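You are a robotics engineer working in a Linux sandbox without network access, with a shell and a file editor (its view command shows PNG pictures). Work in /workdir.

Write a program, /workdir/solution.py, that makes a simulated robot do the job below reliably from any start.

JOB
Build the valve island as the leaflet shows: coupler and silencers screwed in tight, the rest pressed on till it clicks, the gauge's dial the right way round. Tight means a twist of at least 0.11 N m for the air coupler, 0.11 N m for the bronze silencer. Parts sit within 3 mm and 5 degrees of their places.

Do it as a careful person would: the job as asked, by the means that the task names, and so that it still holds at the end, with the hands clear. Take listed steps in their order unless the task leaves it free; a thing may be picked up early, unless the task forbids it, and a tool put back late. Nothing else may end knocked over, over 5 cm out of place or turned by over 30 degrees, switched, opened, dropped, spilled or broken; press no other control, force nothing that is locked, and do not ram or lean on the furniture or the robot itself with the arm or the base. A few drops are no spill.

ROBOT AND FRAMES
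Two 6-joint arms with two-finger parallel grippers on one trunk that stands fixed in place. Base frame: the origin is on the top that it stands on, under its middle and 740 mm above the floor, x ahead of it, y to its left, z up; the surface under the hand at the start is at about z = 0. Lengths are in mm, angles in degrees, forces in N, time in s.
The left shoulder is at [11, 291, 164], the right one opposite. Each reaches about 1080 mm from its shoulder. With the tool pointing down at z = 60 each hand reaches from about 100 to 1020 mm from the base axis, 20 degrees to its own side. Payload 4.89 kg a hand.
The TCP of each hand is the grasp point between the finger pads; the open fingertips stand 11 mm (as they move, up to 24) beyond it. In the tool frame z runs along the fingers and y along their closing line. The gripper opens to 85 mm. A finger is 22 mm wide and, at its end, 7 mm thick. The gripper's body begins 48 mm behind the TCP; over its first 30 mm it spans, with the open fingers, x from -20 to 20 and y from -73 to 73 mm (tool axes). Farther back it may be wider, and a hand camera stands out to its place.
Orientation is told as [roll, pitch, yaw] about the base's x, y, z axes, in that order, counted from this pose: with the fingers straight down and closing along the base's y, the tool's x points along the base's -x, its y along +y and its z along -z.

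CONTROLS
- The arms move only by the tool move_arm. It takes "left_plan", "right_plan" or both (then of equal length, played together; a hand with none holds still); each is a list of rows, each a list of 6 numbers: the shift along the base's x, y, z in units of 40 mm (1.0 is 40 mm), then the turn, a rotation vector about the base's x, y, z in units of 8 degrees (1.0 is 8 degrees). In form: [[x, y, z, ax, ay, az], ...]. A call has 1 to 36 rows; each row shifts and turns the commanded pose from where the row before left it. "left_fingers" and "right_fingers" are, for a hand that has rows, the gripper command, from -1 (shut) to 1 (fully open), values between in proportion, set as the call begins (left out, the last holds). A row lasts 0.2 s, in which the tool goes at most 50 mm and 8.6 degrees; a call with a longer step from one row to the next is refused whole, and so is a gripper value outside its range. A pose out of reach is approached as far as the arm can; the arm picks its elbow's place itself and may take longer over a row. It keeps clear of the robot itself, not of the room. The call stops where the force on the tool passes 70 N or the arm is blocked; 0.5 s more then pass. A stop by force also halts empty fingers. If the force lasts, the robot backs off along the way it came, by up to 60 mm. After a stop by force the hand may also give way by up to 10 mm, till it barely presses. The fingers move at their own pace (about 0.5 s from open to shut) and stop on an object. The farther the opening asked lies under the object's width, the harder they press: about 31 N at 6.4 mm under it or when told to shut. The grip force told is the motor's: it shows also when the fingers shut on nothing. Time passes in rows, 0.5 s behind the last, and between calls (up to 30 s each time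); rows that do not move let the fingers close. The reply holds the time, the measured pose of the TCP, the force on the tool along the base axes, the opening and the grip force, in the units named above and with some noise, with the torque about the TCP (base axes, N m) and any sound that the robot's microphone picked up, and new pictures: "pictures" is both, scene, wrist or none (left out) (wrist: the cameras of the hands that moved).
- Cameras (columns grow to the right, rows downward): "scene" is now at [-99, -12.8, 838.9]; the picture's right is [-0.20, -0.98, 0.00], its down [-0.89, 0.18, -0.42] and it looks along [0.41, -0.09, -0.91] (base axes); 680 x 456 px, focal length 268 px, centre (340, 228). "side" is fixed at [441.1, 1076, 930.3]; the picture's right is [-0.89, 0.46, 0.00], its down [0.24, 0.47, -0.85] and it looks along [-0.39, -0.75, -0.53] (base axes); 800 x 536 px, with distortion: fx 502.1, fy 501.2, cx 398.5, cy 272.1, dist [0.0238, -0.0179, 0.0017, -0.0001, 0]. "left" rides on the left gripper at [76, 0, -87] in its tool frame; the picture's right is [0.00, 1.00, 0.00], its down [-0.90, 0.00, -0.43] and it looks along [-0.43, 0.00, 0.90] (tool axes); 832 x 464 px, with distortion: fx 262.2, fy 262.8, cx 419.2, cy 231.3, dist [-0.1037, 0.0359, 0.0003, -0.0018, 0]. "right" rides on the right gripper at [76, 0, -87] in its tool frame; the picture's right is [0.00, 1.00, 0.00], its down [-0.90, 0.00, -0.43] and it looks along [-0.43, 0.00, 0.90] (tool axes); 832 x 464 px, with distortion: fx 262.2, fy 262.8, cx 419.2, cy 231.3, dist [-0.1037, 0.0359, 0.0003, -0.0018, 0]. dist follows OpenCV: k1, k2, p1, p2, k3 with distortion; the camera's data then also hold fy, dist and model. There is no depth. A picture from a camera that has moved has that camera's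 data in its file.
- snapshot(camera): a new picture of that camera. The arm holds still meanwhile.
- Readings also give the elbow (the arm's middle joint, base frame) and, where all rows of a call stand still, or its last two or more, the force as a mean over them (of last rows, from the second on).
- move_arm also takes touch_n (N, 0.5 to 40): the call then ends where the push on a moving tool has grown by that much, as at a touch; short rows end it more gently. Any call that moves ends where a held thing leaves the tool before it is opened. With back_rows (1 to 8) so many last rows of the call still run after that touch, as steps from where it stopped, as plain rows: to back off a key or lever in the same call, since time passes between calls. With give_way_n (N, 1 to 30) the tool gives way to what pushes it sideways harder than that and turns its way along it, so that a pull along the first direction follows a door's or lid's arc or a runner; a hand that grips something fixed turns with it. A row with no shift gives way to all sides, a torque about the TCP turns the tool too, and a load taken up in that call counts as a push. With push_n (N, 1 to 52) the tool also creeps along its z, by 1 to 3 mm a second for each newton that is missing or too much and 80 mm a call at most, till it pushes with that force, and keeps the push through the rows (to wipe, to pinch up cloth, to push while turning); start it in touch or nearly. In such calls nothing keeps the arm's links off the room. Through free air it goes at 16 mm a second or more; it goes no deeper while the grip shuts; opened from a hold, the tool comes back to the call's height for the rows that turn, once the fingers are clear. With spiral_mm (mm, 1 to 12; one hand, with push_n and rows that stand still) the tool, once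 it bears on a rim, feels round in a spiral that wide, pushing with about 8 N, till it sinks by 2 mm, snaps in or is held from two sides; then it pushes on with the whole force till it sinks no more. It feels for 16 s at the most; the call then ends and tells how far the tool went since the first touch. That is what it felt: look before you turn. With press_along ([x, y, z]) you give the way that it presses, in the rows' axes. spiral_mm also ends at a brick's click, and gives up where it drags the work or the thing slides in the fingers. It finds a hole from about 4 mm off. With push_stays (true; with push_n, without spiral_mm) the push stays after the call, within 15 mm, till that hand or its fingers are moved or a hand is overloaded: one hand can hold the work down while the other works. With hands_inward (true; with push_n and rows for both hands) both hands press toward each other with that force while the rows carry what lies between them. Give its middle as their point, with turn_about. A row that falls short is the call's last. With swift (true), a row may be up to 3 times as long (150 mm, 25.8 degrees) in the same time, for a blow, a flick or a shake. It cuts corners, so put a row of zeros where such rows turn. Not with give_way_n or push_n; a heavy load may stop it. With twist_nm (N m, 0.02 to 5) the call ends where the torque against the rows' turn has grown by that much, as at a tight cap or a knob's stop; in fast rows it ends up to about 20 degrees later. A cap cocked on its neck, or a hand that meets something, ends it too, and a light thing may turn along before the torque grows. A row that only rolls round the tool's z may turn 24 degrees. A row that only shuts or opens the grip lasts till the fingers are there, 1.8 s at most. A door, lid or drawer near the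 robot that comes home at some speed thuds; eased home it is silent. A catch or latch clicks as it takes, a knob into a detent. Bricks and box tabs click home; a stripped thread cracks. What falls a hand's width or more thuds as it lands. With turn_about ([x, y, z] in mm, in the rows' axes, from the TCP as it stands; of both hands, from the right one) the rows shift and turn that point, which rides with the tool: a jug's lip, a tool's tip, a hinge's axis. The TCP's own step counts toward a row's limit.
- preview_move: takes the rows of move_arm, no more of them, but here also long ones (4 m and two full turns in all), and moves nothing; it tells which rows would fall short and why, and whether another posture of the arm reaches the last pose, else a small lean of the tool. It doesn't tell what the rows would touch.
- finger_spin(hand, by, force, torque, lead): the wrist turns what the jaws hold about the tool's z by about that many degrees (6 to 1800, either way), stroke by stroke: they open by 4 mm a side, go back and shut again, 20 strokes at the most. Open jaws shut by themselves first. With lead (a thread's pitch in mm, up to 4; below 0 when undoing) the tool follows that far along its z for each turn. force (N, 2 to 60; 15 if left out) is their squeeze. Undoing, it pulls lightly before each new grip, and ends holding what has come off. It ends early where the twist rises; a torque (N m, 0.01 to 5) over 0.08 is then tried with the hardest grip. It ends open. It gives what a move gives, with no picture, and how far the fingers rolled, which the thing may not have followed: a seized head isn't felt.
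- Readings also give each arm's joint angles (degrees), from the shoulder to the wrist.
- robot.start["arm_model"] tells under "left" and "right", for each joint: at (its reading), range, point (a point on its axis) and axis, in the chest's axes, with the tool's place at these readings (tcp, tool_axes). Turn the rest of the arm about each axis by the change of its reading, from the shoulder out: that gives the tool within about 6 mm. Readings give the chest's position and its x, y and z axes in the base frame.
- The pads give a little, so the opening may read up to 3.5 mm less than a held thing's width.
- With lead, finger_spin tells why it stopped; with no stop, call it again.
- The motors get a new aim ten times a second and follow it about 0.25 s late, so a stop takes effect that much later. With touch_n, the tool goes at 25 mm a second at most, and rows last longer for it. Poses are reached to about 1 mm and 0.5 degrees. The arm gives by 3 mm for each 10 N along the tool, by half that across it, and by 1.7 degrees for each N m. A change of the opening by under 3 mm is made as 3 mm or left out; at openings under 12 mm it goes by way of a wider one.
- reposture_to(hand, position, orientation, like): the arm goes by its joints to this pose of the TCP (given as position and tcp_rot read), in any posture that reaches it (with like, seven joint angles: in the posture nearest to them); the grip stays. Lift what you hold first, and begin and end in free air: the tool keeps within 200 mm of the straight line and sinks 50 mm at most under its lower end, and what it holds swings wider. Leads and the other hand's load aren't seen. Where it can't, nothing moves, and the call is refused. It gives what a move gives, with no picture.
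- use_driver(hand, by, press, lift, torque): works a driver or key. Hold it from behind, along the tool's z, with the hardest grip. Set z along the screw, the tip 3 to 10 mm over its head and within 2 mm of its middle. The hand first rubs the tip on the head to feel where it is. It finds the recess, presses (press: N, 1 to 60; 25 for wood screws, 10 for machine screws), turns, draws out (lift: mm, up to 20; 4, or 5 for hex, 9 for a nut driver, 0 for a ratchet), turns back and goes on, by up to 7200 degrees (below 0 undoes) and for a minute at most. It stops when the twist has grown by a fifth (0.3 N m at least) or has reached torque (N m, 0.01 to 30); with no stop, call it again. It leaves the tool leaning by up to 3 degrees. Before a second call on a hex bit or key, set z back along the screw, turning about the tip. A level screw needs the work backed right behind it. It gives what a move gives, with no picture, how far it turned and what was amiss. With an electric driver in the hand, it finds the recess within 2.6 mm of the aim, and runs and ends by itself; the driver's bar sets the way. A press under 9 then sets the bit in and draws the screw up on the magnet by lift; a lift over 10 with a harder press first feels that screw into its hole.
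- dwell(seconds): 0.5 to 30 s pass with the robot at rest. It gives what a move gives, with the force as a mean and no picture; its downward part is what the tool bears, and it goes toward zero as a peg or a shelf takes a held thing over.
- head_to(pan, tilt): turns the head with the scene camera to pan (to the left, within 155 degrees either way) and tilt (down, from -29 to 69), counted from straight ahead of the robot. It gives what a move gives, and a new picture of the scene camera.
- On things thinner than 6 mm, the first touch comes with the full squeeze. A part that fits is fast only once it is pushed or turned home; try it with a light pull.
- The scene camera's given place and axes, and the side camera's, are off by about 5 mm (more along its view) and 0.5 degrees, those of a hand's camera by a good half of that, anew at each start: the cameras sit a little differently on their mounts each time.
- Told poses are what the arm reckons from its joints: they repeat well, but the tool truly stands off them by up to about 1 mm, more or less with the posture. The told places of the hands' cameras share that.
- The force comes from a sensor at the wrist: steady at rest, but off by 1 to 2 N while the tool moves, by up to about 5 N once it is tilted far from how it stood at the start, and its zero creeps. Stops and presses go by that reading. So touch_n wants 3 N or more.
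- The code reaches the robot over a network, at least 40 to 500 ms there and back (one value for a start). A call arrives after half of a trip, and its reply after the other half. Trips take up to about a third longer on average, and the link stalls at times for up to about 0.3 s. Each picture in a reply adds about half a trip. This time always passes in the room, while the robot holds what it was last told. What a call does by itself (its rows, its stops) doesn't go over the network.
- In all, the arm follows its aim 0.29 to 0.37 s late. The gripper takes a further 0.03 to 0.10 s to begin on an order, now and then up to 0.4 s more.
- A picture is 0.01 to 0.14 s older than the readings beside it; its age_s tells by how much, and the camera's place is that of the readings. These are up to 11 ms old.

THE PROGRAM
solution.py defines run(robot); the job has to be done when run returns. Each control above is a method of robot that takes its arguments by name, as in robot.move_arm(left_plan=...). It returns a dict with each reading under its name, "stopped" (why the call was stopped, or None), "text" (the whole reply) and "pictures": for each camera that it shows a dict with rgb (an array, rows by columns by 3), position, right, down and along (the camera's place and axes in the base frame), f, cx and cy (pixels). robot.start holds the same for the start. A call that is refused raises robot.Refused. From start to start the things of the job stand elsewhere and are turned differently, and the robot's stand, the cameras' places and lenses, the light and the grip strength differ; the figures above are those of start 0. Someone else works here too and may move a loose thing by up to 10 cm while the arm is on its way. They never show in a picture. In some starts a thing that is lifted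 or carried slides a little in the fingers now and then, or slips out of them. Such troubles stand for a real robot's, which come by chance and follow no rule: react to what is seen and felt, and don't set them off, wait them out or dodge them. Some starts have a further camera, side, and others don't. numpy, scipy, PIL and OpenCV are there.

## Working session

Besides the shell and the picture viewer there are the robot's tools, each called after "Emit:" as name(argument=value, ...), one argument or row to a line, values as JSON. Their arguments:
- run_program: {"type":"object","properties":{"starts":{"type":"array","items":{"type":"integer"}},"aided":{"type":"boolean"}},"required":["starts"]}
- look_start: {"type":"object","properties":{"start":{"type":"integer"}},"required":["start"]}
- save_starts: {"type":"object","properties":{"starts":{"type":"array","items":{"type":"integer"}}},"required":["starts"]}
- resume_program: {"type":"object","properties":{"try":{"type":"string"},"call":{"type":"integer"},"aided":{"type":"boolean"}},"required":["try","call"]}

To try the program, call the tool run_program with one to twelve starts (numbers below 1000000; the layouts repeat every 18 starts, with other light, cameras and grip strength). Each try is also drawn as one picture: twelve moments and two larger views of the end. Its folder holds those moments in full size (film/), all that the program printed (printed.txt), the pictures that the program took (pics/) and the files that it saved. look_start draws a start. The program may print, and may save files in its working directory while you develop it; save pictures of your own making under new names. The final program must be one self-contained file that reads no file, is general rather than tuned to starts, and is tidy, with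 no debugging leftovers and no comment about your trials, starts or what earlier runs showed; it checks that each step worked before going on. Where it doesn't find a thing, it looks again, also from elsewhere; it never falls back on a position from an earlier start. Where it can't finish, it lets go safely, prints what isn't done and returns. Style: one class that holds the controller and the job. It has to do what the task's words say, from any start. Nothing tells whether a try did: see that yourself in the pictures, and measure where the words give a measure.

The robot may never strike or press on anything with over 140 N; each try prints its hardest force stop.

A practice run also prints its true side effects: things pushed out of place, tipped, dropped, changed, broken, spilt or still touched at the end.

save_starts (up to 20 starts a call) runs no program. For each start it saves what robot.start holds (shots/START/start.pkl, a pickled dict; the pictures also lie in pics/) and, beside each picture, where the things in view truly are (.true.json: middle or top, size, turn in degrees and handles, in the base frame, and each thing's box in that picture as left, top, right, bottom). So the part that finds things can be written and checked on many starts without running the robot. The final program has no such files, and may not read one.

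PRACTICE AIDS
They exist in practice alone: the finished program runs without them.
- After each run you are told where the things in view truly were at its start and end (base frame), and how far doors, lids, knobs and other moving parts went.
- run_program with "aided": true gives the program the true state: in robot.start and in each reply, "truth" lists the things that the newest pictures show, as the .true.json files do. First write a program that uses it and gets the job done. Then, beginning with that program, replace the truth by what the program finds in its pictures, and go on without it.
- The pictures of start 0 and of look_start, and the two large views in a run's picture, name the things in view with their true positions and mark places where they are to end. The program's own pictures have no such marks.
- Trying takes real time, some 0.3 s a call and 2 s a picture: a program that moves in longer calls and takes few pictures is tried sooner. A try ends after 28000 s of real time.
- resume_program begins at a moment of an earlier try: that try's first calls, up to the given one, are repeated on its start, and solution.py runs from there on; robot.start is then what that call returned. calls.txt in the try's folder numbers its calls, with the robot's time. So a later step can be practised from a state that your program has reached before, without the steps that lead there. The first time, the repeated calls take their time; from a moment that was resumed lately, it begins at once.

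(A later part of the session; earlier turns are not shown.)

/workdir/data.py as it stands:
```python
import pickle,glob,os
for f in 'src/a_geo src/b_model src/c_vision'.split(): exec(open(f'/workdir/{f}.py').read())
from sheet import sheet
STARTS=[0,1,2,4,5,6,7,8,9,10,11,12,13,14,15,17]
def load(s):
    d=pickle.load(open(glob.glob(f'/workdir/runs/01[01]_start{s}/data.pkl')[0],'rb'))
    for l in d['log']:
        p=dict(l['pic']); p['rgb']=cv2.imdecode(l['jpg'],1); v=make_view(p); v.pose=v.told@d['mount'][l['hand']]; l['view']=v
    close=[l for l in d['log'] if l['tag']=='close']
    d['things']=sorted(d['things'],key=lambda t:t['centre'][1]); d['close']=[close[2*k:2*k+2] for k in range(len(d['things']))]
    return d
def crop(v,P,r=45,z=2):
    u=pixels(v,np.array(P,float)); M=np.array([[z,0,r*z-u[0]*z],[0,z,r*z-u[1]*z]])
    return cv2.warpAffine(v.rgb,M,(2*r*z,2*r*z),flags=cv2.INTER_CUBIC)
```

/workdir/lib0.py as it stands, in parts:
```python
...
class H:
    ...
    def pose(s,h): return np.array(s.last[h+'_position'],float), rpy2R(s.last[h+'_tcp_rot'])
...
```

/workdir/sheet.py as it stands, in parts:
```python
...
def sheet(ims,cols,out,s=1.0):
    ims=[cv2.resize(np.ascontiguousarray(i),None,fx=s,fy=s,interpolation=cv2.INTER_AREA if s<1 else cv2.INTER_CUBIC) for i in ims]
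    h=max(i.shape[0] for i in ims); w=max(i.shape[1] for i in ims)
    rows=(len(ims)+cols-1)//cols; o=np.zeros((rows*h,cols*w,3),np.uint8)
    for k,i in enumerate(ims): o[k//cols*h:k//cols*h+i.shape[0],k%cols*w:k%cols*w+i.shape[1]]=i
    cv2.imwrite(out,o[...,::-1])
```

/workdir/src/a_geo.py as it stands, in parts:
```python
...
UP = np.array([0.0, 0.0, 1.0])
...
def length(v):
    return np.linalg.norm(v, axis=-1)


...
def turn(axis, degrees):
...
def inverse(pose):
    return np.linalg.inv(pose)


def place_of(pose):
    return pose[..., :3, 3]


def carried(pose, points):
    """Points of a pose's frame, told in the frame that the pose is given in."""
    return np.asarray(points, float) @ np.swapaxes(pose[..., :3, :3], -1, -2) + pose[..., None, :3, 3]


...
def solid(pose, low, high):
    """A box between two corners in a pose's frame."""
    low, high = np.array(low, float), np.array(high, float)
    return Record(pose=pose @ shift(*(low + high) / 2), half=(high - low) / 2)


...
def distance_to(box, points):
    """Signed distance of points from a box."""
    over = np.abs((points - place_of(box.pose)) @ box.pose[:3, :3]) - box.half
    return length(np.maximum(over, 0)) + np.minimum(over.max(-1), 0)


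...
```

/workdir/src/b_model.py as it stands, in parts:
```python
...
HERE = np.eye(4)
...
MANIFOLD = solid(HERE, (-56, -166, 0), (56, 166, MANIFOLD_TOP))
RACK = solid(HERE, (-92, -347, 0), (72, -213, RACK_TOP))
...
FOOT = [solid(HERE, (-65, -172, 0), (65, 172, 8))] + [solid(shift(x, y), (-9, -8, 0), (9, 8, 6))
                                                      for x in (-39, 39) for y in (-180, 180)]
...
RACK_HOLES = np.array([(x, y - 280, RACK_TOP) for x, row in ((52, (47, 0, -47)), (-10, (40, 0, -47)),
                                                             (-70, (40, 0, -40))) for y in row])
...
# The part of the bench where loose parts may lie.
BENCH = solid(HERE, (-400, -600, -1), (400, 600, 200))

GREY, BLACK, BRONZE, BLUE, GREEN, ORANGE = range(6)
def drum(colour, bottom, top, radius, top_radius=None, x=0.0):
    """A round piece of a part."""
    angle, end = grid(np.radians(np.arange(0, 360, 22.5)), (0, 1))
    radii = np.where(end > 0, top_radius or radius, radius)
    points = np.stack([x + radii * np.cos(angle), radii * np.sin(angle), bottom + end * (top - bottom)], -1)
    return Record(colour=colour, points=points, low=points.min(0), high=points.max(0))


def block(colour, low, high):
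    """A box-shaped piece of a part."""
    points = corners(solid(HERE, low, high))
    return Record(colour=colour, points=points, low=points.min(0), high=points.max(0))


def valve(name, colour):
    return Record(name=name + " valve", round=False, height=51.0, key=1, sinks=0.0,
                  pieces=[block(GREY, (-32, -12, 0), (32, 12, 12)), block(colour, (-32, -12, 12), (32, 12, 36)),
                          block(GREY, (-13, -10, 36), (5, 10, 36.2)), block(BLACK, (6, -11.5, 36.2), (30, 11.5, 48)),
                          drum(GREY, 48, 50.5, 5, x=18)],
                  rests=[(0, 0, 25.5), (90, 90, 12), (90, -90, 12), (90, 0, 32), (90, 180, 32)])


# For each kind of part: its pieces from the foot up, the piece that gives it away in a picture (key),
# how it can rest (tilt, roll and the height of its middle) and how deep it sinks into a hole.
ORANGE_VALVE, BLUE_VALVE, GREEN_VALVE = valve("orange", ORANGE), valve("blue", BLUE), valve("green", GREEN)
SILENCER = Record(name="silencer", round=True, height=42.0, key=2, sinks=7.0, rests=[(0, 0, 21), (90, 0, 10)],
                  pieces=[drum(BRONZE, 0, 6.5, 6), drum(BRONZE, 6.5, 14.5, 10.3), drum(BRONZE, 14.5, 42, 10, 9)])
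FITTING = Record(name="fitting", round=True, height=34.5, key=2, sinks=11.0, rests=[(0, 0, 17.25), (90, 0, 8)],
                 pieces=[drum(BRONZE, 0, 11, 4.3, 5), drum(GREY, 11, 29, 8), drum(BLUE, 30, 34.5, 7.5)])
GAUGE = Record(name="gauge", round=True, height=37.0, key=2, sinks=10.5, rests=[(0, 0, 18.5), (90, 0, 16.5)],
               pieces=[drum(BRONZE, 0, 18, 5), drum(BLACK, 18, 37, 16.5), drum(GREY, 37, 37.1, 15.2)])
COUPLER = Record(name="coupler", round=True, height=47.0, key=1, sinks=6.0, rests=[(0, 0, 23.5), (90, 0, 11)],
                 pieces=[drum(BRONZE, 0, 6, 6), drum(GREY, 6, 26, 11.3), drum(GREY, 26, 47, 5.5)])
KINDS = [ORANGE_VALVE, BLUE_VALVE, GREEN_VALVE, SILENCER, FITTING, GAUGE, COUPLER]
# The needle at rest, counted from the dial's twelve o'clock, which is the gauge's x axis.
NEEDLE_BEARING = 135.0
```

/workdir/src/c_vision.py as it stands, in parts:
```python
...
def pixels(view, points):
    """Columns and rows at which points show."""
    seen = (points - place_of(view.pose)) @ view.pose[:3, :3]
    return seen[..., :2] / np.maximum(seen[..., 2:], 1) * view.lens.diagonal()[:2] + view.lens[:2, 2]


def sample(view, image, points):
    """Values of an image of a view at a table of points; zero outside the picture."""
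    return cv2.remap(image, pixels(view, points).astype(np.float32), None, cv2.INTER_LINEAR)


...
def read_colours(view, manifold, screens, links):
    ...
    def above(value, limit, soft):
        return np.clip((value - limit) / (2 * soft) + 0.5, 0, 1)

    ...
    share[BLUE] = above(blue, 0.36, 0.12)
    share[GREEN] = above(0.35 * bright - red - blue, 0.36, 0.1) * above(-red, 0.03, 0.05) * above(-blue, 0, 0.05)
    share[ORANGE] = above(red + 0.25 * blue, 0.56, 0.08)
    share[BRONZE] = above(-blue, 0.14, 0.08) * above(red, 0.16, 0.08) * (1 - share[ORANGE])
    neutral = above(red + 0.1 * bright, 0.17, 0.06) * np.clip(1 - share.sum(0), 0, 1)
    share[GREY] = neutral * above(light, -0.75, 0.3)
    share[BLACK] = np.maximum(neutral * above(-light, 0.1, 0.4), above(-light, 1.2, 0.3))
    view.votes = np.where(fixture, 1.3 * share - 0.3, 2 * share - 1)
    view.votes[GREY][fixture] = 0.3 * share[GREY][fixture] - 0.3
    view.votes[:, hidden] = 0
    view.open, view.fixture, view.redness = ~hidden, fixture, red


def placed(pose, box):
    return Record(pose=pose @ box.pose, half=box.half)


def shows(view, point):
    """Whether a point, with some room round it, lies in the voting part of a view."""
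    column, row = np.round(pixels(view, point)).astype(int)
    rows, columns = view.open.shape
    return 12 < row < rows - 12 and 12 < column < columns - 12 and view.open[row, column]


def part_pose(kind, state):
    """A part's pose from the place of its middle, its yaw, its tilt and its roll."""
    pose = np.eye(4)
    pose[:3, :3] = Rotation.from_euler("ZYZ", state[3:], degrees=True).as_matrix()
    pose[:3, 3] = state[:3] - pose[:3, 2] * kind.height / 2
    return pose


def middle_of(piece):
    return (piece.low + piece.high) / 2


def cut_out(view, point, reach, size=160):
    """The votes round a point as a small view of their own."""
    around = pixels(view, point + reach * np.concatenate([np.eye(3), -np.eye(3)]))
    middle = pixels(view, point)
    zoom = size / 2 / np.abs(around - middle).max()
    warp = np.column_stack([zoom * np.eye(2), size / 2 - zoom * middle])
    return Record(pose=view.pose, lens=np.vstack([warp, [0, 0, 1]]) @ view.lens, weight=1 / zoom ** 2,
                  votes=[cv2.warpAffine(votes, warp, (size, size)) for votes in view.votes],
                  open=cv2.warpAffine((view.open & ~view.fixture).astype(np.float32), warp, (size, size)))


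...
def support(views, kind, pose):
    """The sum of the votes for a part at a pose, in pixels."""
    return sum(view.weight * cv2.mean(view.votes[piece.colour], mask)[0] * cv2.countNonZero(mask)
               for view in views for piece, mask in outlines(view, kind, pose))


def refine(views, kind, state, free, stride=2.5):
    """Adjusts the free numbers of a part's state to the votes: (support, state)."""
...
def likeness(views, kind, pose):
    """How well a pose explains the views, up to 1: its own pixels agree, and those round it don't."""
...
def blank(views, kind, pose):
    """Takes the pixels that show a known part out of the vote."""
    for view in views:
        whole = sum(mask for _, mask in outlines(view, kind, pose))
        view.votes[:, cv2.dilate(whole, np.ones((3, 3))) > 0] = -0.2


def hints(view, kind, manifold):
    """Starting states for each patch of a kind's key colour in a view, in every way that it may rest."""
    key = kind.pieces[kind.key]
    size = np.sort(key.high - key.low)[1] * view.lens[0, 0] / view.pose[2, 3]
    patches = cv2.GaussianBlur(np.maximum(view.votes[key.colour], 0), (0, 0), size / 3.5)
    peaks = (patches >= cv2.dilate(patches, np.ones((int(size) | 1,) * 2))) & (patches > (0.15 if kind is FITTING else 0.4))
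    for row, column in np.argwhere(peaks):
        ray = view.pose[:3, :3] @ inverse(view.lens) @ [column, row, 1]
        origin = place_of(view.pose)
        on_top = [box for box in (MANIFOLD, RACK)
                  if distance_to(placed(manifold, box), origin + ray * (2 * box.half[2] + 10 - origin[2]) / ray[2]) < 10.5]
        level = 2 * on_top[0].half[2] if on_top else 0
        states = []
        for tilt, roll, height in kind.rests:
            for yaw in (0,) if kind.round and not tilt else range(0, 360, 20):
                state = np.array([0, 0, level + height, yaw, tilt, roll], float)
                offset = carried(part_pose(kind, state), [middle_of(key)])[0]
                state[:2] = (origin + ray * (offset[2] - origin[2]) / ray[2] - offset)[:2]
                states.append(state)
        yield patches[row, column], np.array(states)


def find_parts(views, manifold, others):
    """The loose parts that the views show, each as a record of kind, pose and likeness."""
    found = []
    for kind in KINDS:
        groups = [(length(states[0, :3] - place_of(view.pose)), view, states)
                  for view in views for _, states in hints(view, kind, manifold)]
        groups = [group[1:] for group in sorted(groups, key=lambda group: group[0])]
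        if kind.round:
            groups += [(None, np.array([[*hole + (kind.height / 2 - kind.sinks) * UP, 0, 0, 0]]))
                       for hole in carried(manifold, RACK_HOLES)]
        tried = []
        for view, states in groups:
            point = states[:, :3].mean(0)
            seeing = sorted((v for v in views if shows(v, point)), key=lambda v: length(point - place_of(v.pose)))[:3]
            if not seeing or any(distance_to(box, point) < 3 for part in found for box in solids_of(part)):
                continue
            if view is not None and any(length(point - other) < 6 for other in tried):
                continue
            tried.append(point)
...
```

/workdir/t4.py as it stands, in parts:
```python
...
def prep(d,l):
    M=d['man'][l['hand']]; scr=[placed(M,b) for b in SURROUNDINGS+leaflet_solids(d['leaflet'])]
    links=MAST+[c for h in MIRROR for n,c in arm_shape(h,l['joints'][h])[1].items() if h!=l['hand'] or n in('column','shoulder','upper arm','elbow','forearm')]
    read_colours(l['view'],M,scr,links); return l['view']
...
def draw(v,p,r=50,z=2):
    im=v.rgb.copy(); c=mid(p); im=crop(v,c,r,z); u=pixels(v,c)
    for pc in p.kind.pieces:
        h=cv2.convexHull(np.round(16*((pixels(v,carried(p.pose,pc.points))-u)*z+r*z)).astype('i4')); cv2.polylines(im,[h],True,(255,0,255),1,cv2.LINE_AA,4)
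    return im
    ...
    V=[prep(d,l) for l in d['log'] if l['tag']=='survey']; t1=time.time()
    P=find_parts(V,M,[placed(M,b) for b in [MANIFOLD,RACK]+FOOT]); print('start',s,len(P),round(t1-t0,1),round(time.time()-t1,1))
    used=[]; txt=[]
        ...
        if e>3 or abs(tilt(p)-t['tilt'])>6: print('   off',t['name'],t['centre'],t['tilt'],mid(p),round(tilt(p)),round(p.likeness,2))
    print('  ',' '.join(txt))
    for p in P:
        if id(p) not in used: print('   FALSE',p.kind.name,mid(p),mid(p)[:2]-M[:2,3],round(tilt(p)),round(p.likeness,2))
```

View /workdir/v/a.png

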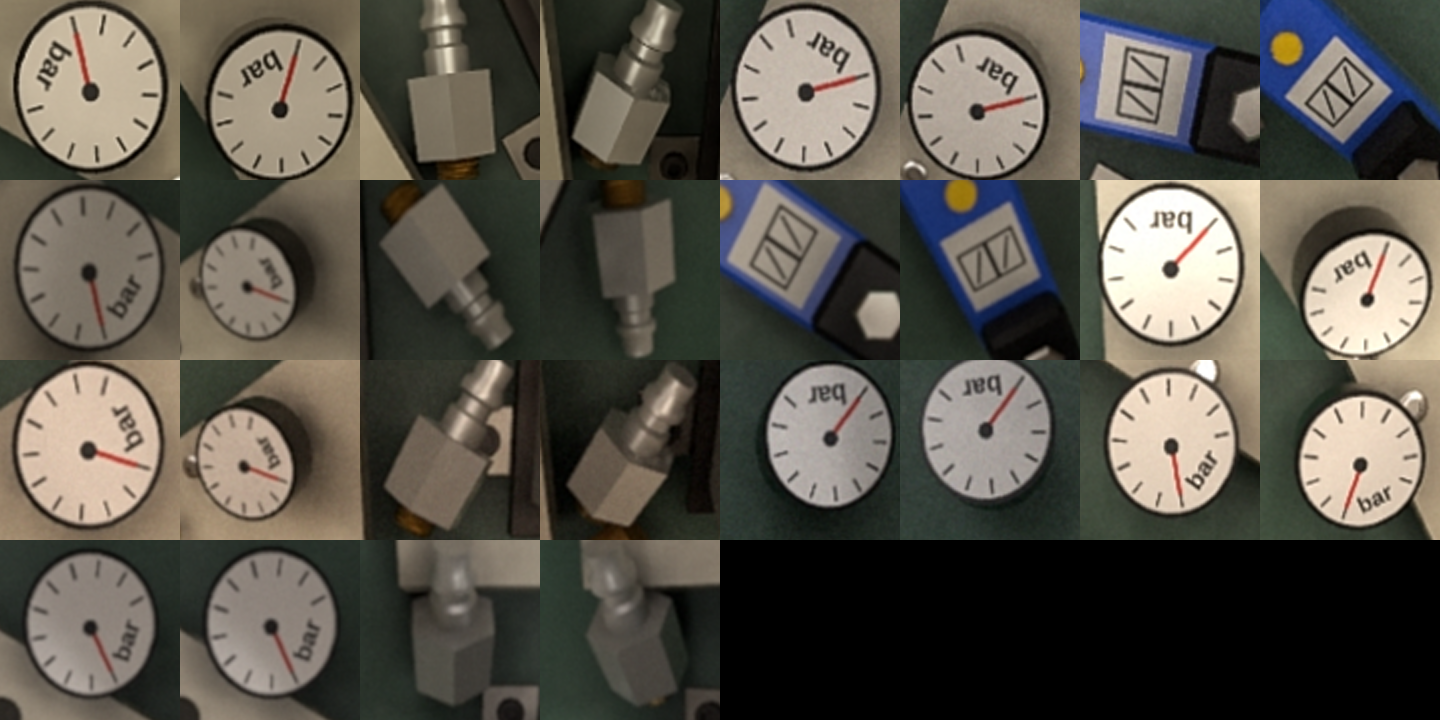

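```bash
cd /workdir && python - <<'E'
import re
s=open('src/b_model.py').read()
s=s.replace("BENCH = solid(HERE, (-400, -600, -1), (400, 600, 200))","BENCH = solid(HERE, (-355, -535, -1), (400, 590, 200))")
i=s.index("def valve(name")
s=s[:i]+'''def valve(name, colour):
    return Record(name=name + " valve", round=False, threaded=False, height=51.0, sinks=0.0,
                  pieces=[block(GREY, (-32, -12, 0), (32, 12, 12)), block(colour, (-32, -12, 12), (32, 12, 36)),
                          block(GREY, (-13, -10, 36), (5, 10, 36.2)), block(BLACK, (6, -11.5, 36.2), (30, 11.5, 48)),
                          drum(GREY, 48, 50.5, 5, x=18)],
                  key=1, marks=[(0, 0, 24), (-22, 0, 36)], hold=(11, 36), widths=(24, 64),
                  rests=[(0, 0, 25.5), (90, 90, 12), (90, -90, 12), (90, 0, 32), (90, 180, 32)])


def round_part(name, pieces, key, hold, width, sinks, threaded=False, other_rests=()):
    height = pieces[-1].high[2]
    return Record(name=name, round=True, threaded=threaded, height=height, sinks=sinks, pieces=pieces, key=key,
                  marks=[(pieces[key].low + pieces[key].high) / 2], hold=hold, widths=(width,),
                  rests=[(0, 0, height / 2), (90, 0, width / 2), *other_rests])


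# For each kind of part: its pieces from the foot up; the piece whose colour gives it away (key) and the
# points at which that colour shows best (marks); the stretch of its height that fingers can hold and its
# widths there; how it can rest (tilt, roll and the height of its middle); how deep it sinks into a hole.
ORANGE_VALVE, BLUE_VALVE, GREEN_VALVE = valve("orange", ORANGE), valve("blue", BLUE), valve("green", GREEN)
SILENCER = round_part("silencer", [drum(BRONZE, 0, 6.5, 6), drum(BRONZE, 6.5, 14.5, 10.3), drum(BRONZE, 14.5, 42, 10, 9)],
                      key=2, hold=(10, 40), width=20, sinks=7, threaded=True)
FITTING = round_part("fitting", [drum(BRONZE, 0, 11, 4.3, 5), drum(GREY, 11, 29, 8), drum(BLUE, 30, 34.5, 7.5)],
                     key=2, hold=(14, 30), width=16, sinks=11)
GAUGE = round_part("gauge", [drum(BRONZE, 0, 18, 5), drum(BLACK, 18, 37, 16.5), drum(GREY, 37, 37.1, 15.2)],
                   key=2, hold=(20, 37), width=33, sinks=10.5)
COUPLER = round_part("coupler", [drum(BRONZE, 0, 6, 6), drum(GREY, 6, 26, 11.3), drum(GREY, 26, 47, 5.5)],
                     key=1, hold=(10, 26), width=22, sinks=6, threaded=True)
KINDS = [ORANGE_VALVE, BLUE_VALVE, GREEN_VALVE, SILENCER, FITTING, GAUGE, COUPLER]
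# The needle at rest, counted from the dial's twelve o'clock, which is the gauge's x axis.
NEEDLE_BEARING = 135.0
'''
open('src/b_model.py','w').write(s)

s=open('src/c_vision.py').read()
s=s.replace('''    view.votes[GREY][fixture] = 0.3 * share[GREY][fixture] - 0.3
''','''    glare = above(light - np.quantile(light[fixture & ~hidden], 0.7), 0.2, 0.1) if (fixture & ~hidden).any() else 0
    view.votes[GREY][fixture] = (share[GREY] * (0.3 + glare) - 0.3)[fixture]
''')
i=s.index("def hints(view")
s=s[:i]+'''def hints(view, kind, manifold):
    """Starting states for each patch of a kind's key colour in a view, in every way that it may rest."""
    key, origin = kind.pieces[kind.key], place_of(view.pose)
    size = np.sort(key.high - key.low)[1] * view.lens[0, 0] / origin[2]
    patches = cv2.GaussianBlur(np.maximum(view.votes[key.colour], 0), (0, 0), size / 3.5)
    peaks = patches >= np.maximum(cv2.dilate(patches, np.ones((int(size) | 1,) * 2)), 0.15 if kind is FITTING else 0.35)
    states = np.array([[0, 0, height, yaw, tilt, roll] for tilt, roll, height in kind.rests
                       for yaw in ((0,) if kind.round and not tilt else range(0, 360, 20))], float)
    marks = np.concatenate([carried(part_pose(kind, state), kind.marks) for state in states])
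    states = np.repeat(states, len(kind.marks), 0)
    for row, column in np.argwhere(peaks):
        ray = view.pose[:3, :3] @ inverse(view.lens) @ [column, row, 1]
        levels = [2 * box.half[2] for box in (MANIFOLD, RACK)
                  if distance_to(placed(manifold, box), origin + ray * (2 * box.half[2] + 10 - origin[2]) / ray[2]) < 12]
        for level in [0] + levels:
            moved = origin + ray * (marks[:, 2:] + level - origin[2]) / ray[2] - marks
            yield states + np.pad(moved, ((0, 0), (0, 3)))


def solids_of(part):
    return [solid(part.pose, piece.low, piece.high) for piece in part.kind.pieces]


def middle_of(part):
    return place_of(part.pose) + part.pose[:3, 2] * part.kind.height / 2


def find_parts(views, manifold, wanted=lambda point: True):
    """The loose parts that the views show, each as a record of kind, pose, likeness and viewing distance."""
    found, fixture = [], [placed(manifold, box) for box in [MANIFOLD, RACK] + FOOT]
    for kind in KINDS:
        groups = [(length(states[0, :3] - place_of(view.pose)), states)
                  for view in views for states in hints(view, kind, manifold)]
        groups = [states for _, states in sorted(groups, key=lambda group: group[0])]
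        if kind.round:
            groups += [np.array([[*hole + (kind.height / 2 - kind.sinks) * UP, 0, 0, 0]])
                       for hole in carried(manifold, RACK_HOLES)]
        taken, fits, tried = [box for part in found for box in solids_of(part)], [], []
        for states in groups:
            point = states[:, :3].mean(0)
            seeing = sorted((view for view in views if shows(view, point)),
                            key=lambda view: length(point - place_of(view.pose)))[:3]
            known = len(states) > 1 and any(length(point - other) < 7 for other in tried)
            if seeing and wanted(point) and not known and all(distance_to(box, point) > 2 for box in taken):
                tried.append(point)
                fits += fit_part(seeing, kind, states, fixture + taken)
        for part in sorted(fits, key=lambda part: -part.score):
            if all(distance_to(box, middle_of(part)) > 2 for other in found for box in solids_of(other)):
                cuts = [cut_out(view, middle_of(part), kind) for view in part.views]
                part.likeness = likeness(cuts, kind, part.pose)
                if part.likeness > 0.3:
                    blank(views, kind, part.pose)
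                    found.append(part)
    return found


def fit_part(views, kind, states, others):
    """The part that the best starting states lead to, in a list that is empty if the views don't bear it out."""
    cuts = [cut_out(view, states[:, :3].mean(0), kind) for view in views]
    scores = np.array([support(cuts[:1], kind, part_pose(kind, state)) for state in states])
    seeds = []
    for state in states[np.argsort(-scores)][np.sort(-scores) < -max(0.4 * scores.max(), 0)]:
        if all((np.abs((state - seed + 180) % 360 - 180)[3:] > (70, 1, 1)).any() for seed in seeds):
            seeds.append(state)
    fits = [refine(cuts, kind, seed, (0, 1) if kind.round and not seed[4] else (0, 1, 3)) for seed in seeds[:4]]
    score, state = max(fits, key=lambda fit: fit[0], default=(0, None))
    if score <= 0 or likeness(cuts, kind, part_pose(kind, state)) < 0.1:
        return []
    points = carried(part_pose(kind, state), np.concatenate([piece.points for piece in kind.pieces]))
    if len(states) == 1:
        if length(state[:2] - states[0, :2]) > 3:
            return []
    elif len(views) > 1 and kind is not GAUGE and min(distance_to(box, points).min() for box in others) < 3:
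        # What touches something else may lean on it.
        free = range(5 if kind.round else 6)
        starts = [seed + [0, 0, 3, 0, lean, 0] for _, seed in fits if seed[4] for lean in (-30, 10)] + [state]
        leaning = max((refine(cuts, kind, start, free, 3) for start in starts), key=lambda fit: fit[0])
        leaning = refine(cuts, kind, leaning[1], free)
        if leaning[0] > 1.02 * score and (np.abs(leaning[1] - state)[4:] > 6).any():
            score, state = leaning
    if kind is GAUGE and not state[4]:
        needles = [needle_bearing(view, part_pose(kind, state)) for view in views]
        if max(clearness for _, clearness in needles) < 0.08:
            return []
        state[3] = max(needles, key=lambda needle: needle[1])[0] - NEEDLE_BEARING
    distances = length(state[:3] - np.array([place_of(view.pose) for view in views]))
    return [Record(kind=kind, pose=part_pose(kind, state), views=views, distance=distances.min(),
                   score=score / (distances ** -2).sum())]


def needle_bearing(view, pose):
    """Which way the red needle of an upright gauge points, and how clearly it shows."""
    rays = turn("z", np.arange(360.0))[:, :3, 0]
    middle = place_of(pose) + GAUGE.height * UP
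    redness = sample(view, view.redness, middle + np.linspace(4, 11, 8)[:, None, None] * rays).mean(0)
    redness -= np.median(redness)
    near = redness.argmax() + np.arange(-20, 21)
    weights = np.maximum(redness[near % 360] - redness.max() / 3, 0)
    return np.average(near, weights=weights + 1e-9), redness.max()
'''
s=s.replace('''def middle_of(piece):
    return (piece.low + piece.high) / 2


''','')
s=s.replace('''def cut_out(view, point, reach, size=160):
    """The votes round a point as a small view of their own."""
    around = pixels(view, point + reach * np.concatenate([np.eye(3), -np.eye(3)]))''','''def cut_out(view, point, kind, size=160):
    """The votes round a part's place as a small view of their own."""
    around = pixels(view, point + (0.8 * kind.height + 14) * np.concatenate([np.eye(3), -np.eye(3)]))''')
open('src/c_vision.py','w').write(s)
s=open('t4.py').read()
s=s.replace("find_parts(V,M,[placed(M,b) for b in [MANIFOLD,RACK]+FOOT])","find_parts(V,M)").replace("    print('  ',' '.join(txt))\n","    print('  min',min(txt,key=lambda t:t[-4:]))\n")
open('t4.py','w').write(s)
E
(python t4.py 0 1 2 4 5 6 7 8 > o1.txt 2>&1 & python t4.py 9 10 11 12 13 14 15 17 > o2.txt 2>&1; wait); cat o1.txt o2.txt
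```

```text
start 0 19 0.6 5.8
  min gre 0.50
   FALSE coupler [ 267.3 -131.9   47. ] [-43.  -41.5] 90 0.4
   FALSE coupler [ 275.8 -203.9   47. ] [ -34.5 -113.5] 90 0.31
   FALSE coupler [293.6  38.3  16.5] [-16.6 128.6] 96 1
   FALSE coupler [288.   28.   63.5] [-22.3 118.3] 43 0.77
   FALSE coupler [ 270.6 -323.5   19.3] [ -39.6 -233.2] 9 1
start 1 14 0.5 3.4
  min fit 0.44
start 2 16 0.5 5.4
   off bronze silencer [362.0, -270.0, 34.0] 0 [ 362.8 -268.2   41. ] 0 0.7
   MISSED push-in fitting [444.0, -57.0, 8.0] 90
  min gre 0.42
   FALSE coupler [ 283.7 -101.9   70. ] [ -27.1 -112.1] 56 1.09
   FALSE coupler [287.4 -53.6  53.7] [-23.4 -63.8] 45 1
   FALSE coupler [ 310.9 -110.9  246.8] [   0.1 -121.1] 48 1.1
start 4 18 0.7 3.7
   off push-in fitting [325.0, -274.0, 10.0] 101 [ 325.3 -274.2    8. ] 90 0.86
  min blu 0.52
   FALSE coupler [ 270.9 -204.3   11. ] [ -40.1 -115. ] 90 0.38
   FALSE coupler [ 276.4 -202.1   47. ] [ -34.6 -112.8] 90 0.36
   FALSE coupler [289.4  27.4  35.6] [-21.5 116.7] 47 1
   FALSE coupler [267.7  55.   38.2] [-43.3 144.3] 51 1
start 5 15 0.5 7.0
   off push-in fitting [235.0, 4.0, 11.0] 105 [235.5   2.2   8. ] 90 0.42
  min cou 0.38
   FALSE coupler [ 282.4 -104.9   67.6] [ -27.8 -114.3] 63 1.1
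start 6 20 0.6 5.7
   MISSED blue solenoid valve [302.0, 176.0, 26.0] 0
  min fit 0.53
   FALSE gauge [227.7 -82.2  54.6] [-33.1 -42. ] 0 0.91
   FALSE coupler [ 221.3 -151.8   11. ] [ -39.5 -111.6] 90 0.35
   FALSE coupler [ 227.1 -125.6   55.2] [-33.7 -85.3] 77 1
   FALSE coupler [ 228.3 -157.3   47. ] [ -32.4 -117.1] 90 0.65
   FALSE coupler [241.7  74.6  11.9] [-19.  114.8] 44 1
   FALSE coupler [238.7  72.6  68.4] [-22.1 112.9] 44 0.52
   FALSE coupler [222.1 -35.   17.6] [-38.6   5.2] 74 1
start 7 15 0.6 4.9
   MISSED push-in fitting [402.0, -316.0, 8.0] 90
   MISSED push-in fitting [403.0, -216.0, 8.0] 90
  min gre 0.52
   FALSE coupler [ 210.  -256.3   11. ] [-50.6 -16.3] 90 0.71
   FALSE coupler [216.6 -95.3  38.8] [-44.  144.8] 53 1
   FALSE coupler [ 238.4 -121.7   63.8] [-22.2 118.4] 47 1
start 8 16 0.7 3.8
  min fit 0.30
   FALSE coupler [ 278.6 -161.3   47. ] [-31.8 -71.6] 90 0.44
   FALSE coupler [284.5  27.2  11. ] [-25.9 116.9] 90 1
start 9 15 0.6 3.9
   off pressure gauge [300.0, -317.0, 28.0] 0 [ 294.1 -314.5   18.6] 0 0.83
   MISSED push-in fitting [132.0, -316.0, 8.0] 90
   off bronze silencer [399.0, -284.0, 10.0] 91 [ 396.1 -281.6   10. ] 90 0.91
   MISSED blue solenoid valve [254.0, 291.0, 26.0] 0
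  min cou 0.44
   FALSE gauge [ 369.4 -108.5   16.5] [  59.6 -119.3] 90 0.52
   FALSE coupler [ 290.2 -118.6   43.6] [ -19.6 -129.4] 36 1
   FALSE coupler [ 120.3 -319.2   11. ] [-189.5 -330. ] 90 0.42
start 10 17 0.5 2.9
   off push-in fitting [444.0, -81.0, 8.0] 90 [446.3 -83.8   8. ] 90 0.46
   MISSED blue solenoid valve [458.0, 108.0, 26.0] 0
  min fit 0.46
   FALSE coupler [ 261.1 -113.6   11. ] [-48.7 -24.1] 90 0.46
   FALSE coupler [ 275.  -128.4   47. ] [-34.8 -38.8] 90 0.45
   FALSE coupler [ 278.1 -159.    47. ] [-31.7 -69.5] 90 0.44
   FALSE coupler [285.1  35.8   8.7] [-24.7 125.4] 63 1
start 11 16 0.5 3.9
   MISSED pressure gauge [250.0, -767.0, 28.0] 0
  min blu 0.34
   FALSE gauge [ 253.4 -479.6   18.6] [ -6.3 -39.9] 0 0.53
   FALSE coupler [ 225.7 -501.    45.4] [-34.1 -61.3] 52 1
   FALSE coupler [ 214.5 -478.8   32. ] [-45.3 -39.1] 72 0.4
start 12 17 0.6 3.3
  min cou 0.52
   FALSE gauge [ 281.7 -332.4   16.5] [ 21.8 108.1] 90 0.58
   FALSE coupler [ 237.3 -503.3   59.6] [-22.5 -62.9] 56 0.99
   FALSE coupler [ 239.9 -585.2   11. ] [ -20.  -144.8] 90 0.87
start 13 16 0.6 5.2
   MISSED blue solenoid valve [260.0, 303.0, 26.0] 0
  min gre 0.44
   FALSE coupler [ 285.7 -105.9   66.4] [ -25.1 -115.8] 53 1
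   FALSE coupler [ 276.9 -106.7   38.8] [ -33.9 -116.6] 53 1
   FALSE coupler [293.2 -63.1  44. ] [-17.6 -73. ] 55 1
start 14 18 0.6 4.5
   off air coupler [409.0, -316.0, 11.0] 90 [ 408.1 -316.2   10.7] 100 0.8
  min gre 0.33
   FALSE coupler [ 260.1 -114.9   11. ] [-49.8 -25. ] 90 0.43
   FALSE coupler [ 275.  -127.9   47. ] [-35. -38.] 90 0.46
   FALSE coupler [ 267.1 -159.1   11. ] [-42.9 -69.2] 90 0.44
   FALSE coupler [ 260.7 -324.1   23.5] [ -49.3 -234.2] 0 1
start 15 16 0.6 4.7
   off bronze silencer [393.0, -334.0, 10.0] 91 [ 391.1 -335.6   14.2] 78 0.88
   MISSED push-in fitting [477.0, -132.0, 8.0] 90
   MISSED orange solenoid valve [365.0, 235.0, 26.0] 0
  min blu 0.45
   FALSE coupler [ 277.3 -207.9   47. ] [ -32.5 -117.8] 90 0.44
   FALSE coupler [287.2  34.3   7.3] [-22.6 124.3] 61 1
   FALSE coupler [288.5  22.2  69.8] [-21.3 112.3] 47 0.45
   FALSE coupler [ 264.4 -323.    23.5] [ -45.5 -233. ] 0 1
start 17 14 0.7 3.2
   off air coupler [368.0, -294.0, 19.0] 48 [ 366.8 -285.7   23.5] 0 0.91
   off push-in fitting [443.0, -65.0, 8.0] 90 [440.7 -67.8   8. ] 90 0.64
  min ora 0.40
```

```bash
cd /workdir && cat > t6.py <<'E'
from t4 import *
ims=[]
for s,name in ((6,'blue'),(15,'orange'),(10,'blue')):
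    d=load(s); M=d['man']['right']
    k=[i for i,t in enumerate(d['things']) if name in t['name'] and t['tilt']<10][0]; t=d['things'][k]; print(t)
    V=[prep(d,l) for l in d['log'] if l['tag']=='survey']; c=np.array(t['centre'],float)
    V=sorted((v for v in V if shows(v,c)),key=lambda v:length(c-place_of(v.pose)))[:2]+[prep(d,l) for l in d['close'][k]]
    kind=[q for q in KINDS if name in q.name][0]
    best=max((refine([cut_out(v,c,kind) for v in V[-2:]],kind,np.array([*c,y,0,0.]),(0,1,3)) for y in range(0,360,45)),key=lambda f:f[0]); print(best)
    p=Record(kind=kind,pose=part_pose(kind,best[1]))
    for v in V[-3:]:
        print(likeness([cut_out(v,c,kind)],kind,p.pose))
        ims.append(draw(v,p,75,2))
        w=Record(**vars(v)); w.rgb=np.zeros_like(v.rgb); w.rgb[:FREE_ROWS]=np.stack([v.votes[BLACK],v.votes[GREY],v.votes[kind.pieces[1].colour]],-1)*127+128
        if v is V[-2]: ims.append(draw(w,p,75,2))
sheet(ims,4,'v/a.png')
E
python t6.py
```

```text
{'name': 'blue solenoid valve', 'centre': [302.0, 176.0, 26.0], 'size': [24.0, 64.0, 51.0], 'yaw': -72.0, 'tilt': 0, 'foot_top_z': [0.0, 51.0]}
(np.float64(8141.244842804772), array([302.6, 175.4,  26. , 378.1,   0. ,   0. ]))
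0.36042253260386864
0.5319647019908627
0.44555027583754775
{'name': 'orange solenoid valve', 'centre': [365.0, 235.0, 26.0], 'size': [24.0, 64.0, 51.0], 'yaw': -72.0, 'tilt': 0, 'foot_top_z': [0.0, 51.0]}
(np.float64(8893.966388043762), array([365.1, 235.1,  26. ,  16.7,   0. ,   0. ]))
0.3715035821854989
0.5725506789138509
0.46448611661872563
{'name': 'blue solenoid valve', 'centre': [458.0, 108.0, 26.0], 'size': [24.0, 64.0, 51.0], 'yaw': -74.0, 'tilt': 0, 'foot_top_z': [0.0, 51.0]}
(np.float64(4114.721573983528), array([458.2, 108. ,  26. , 374.5,   0. ,   0. ]))
0.35593763592306166
0.38648725436838666
0.22365156462923583
```

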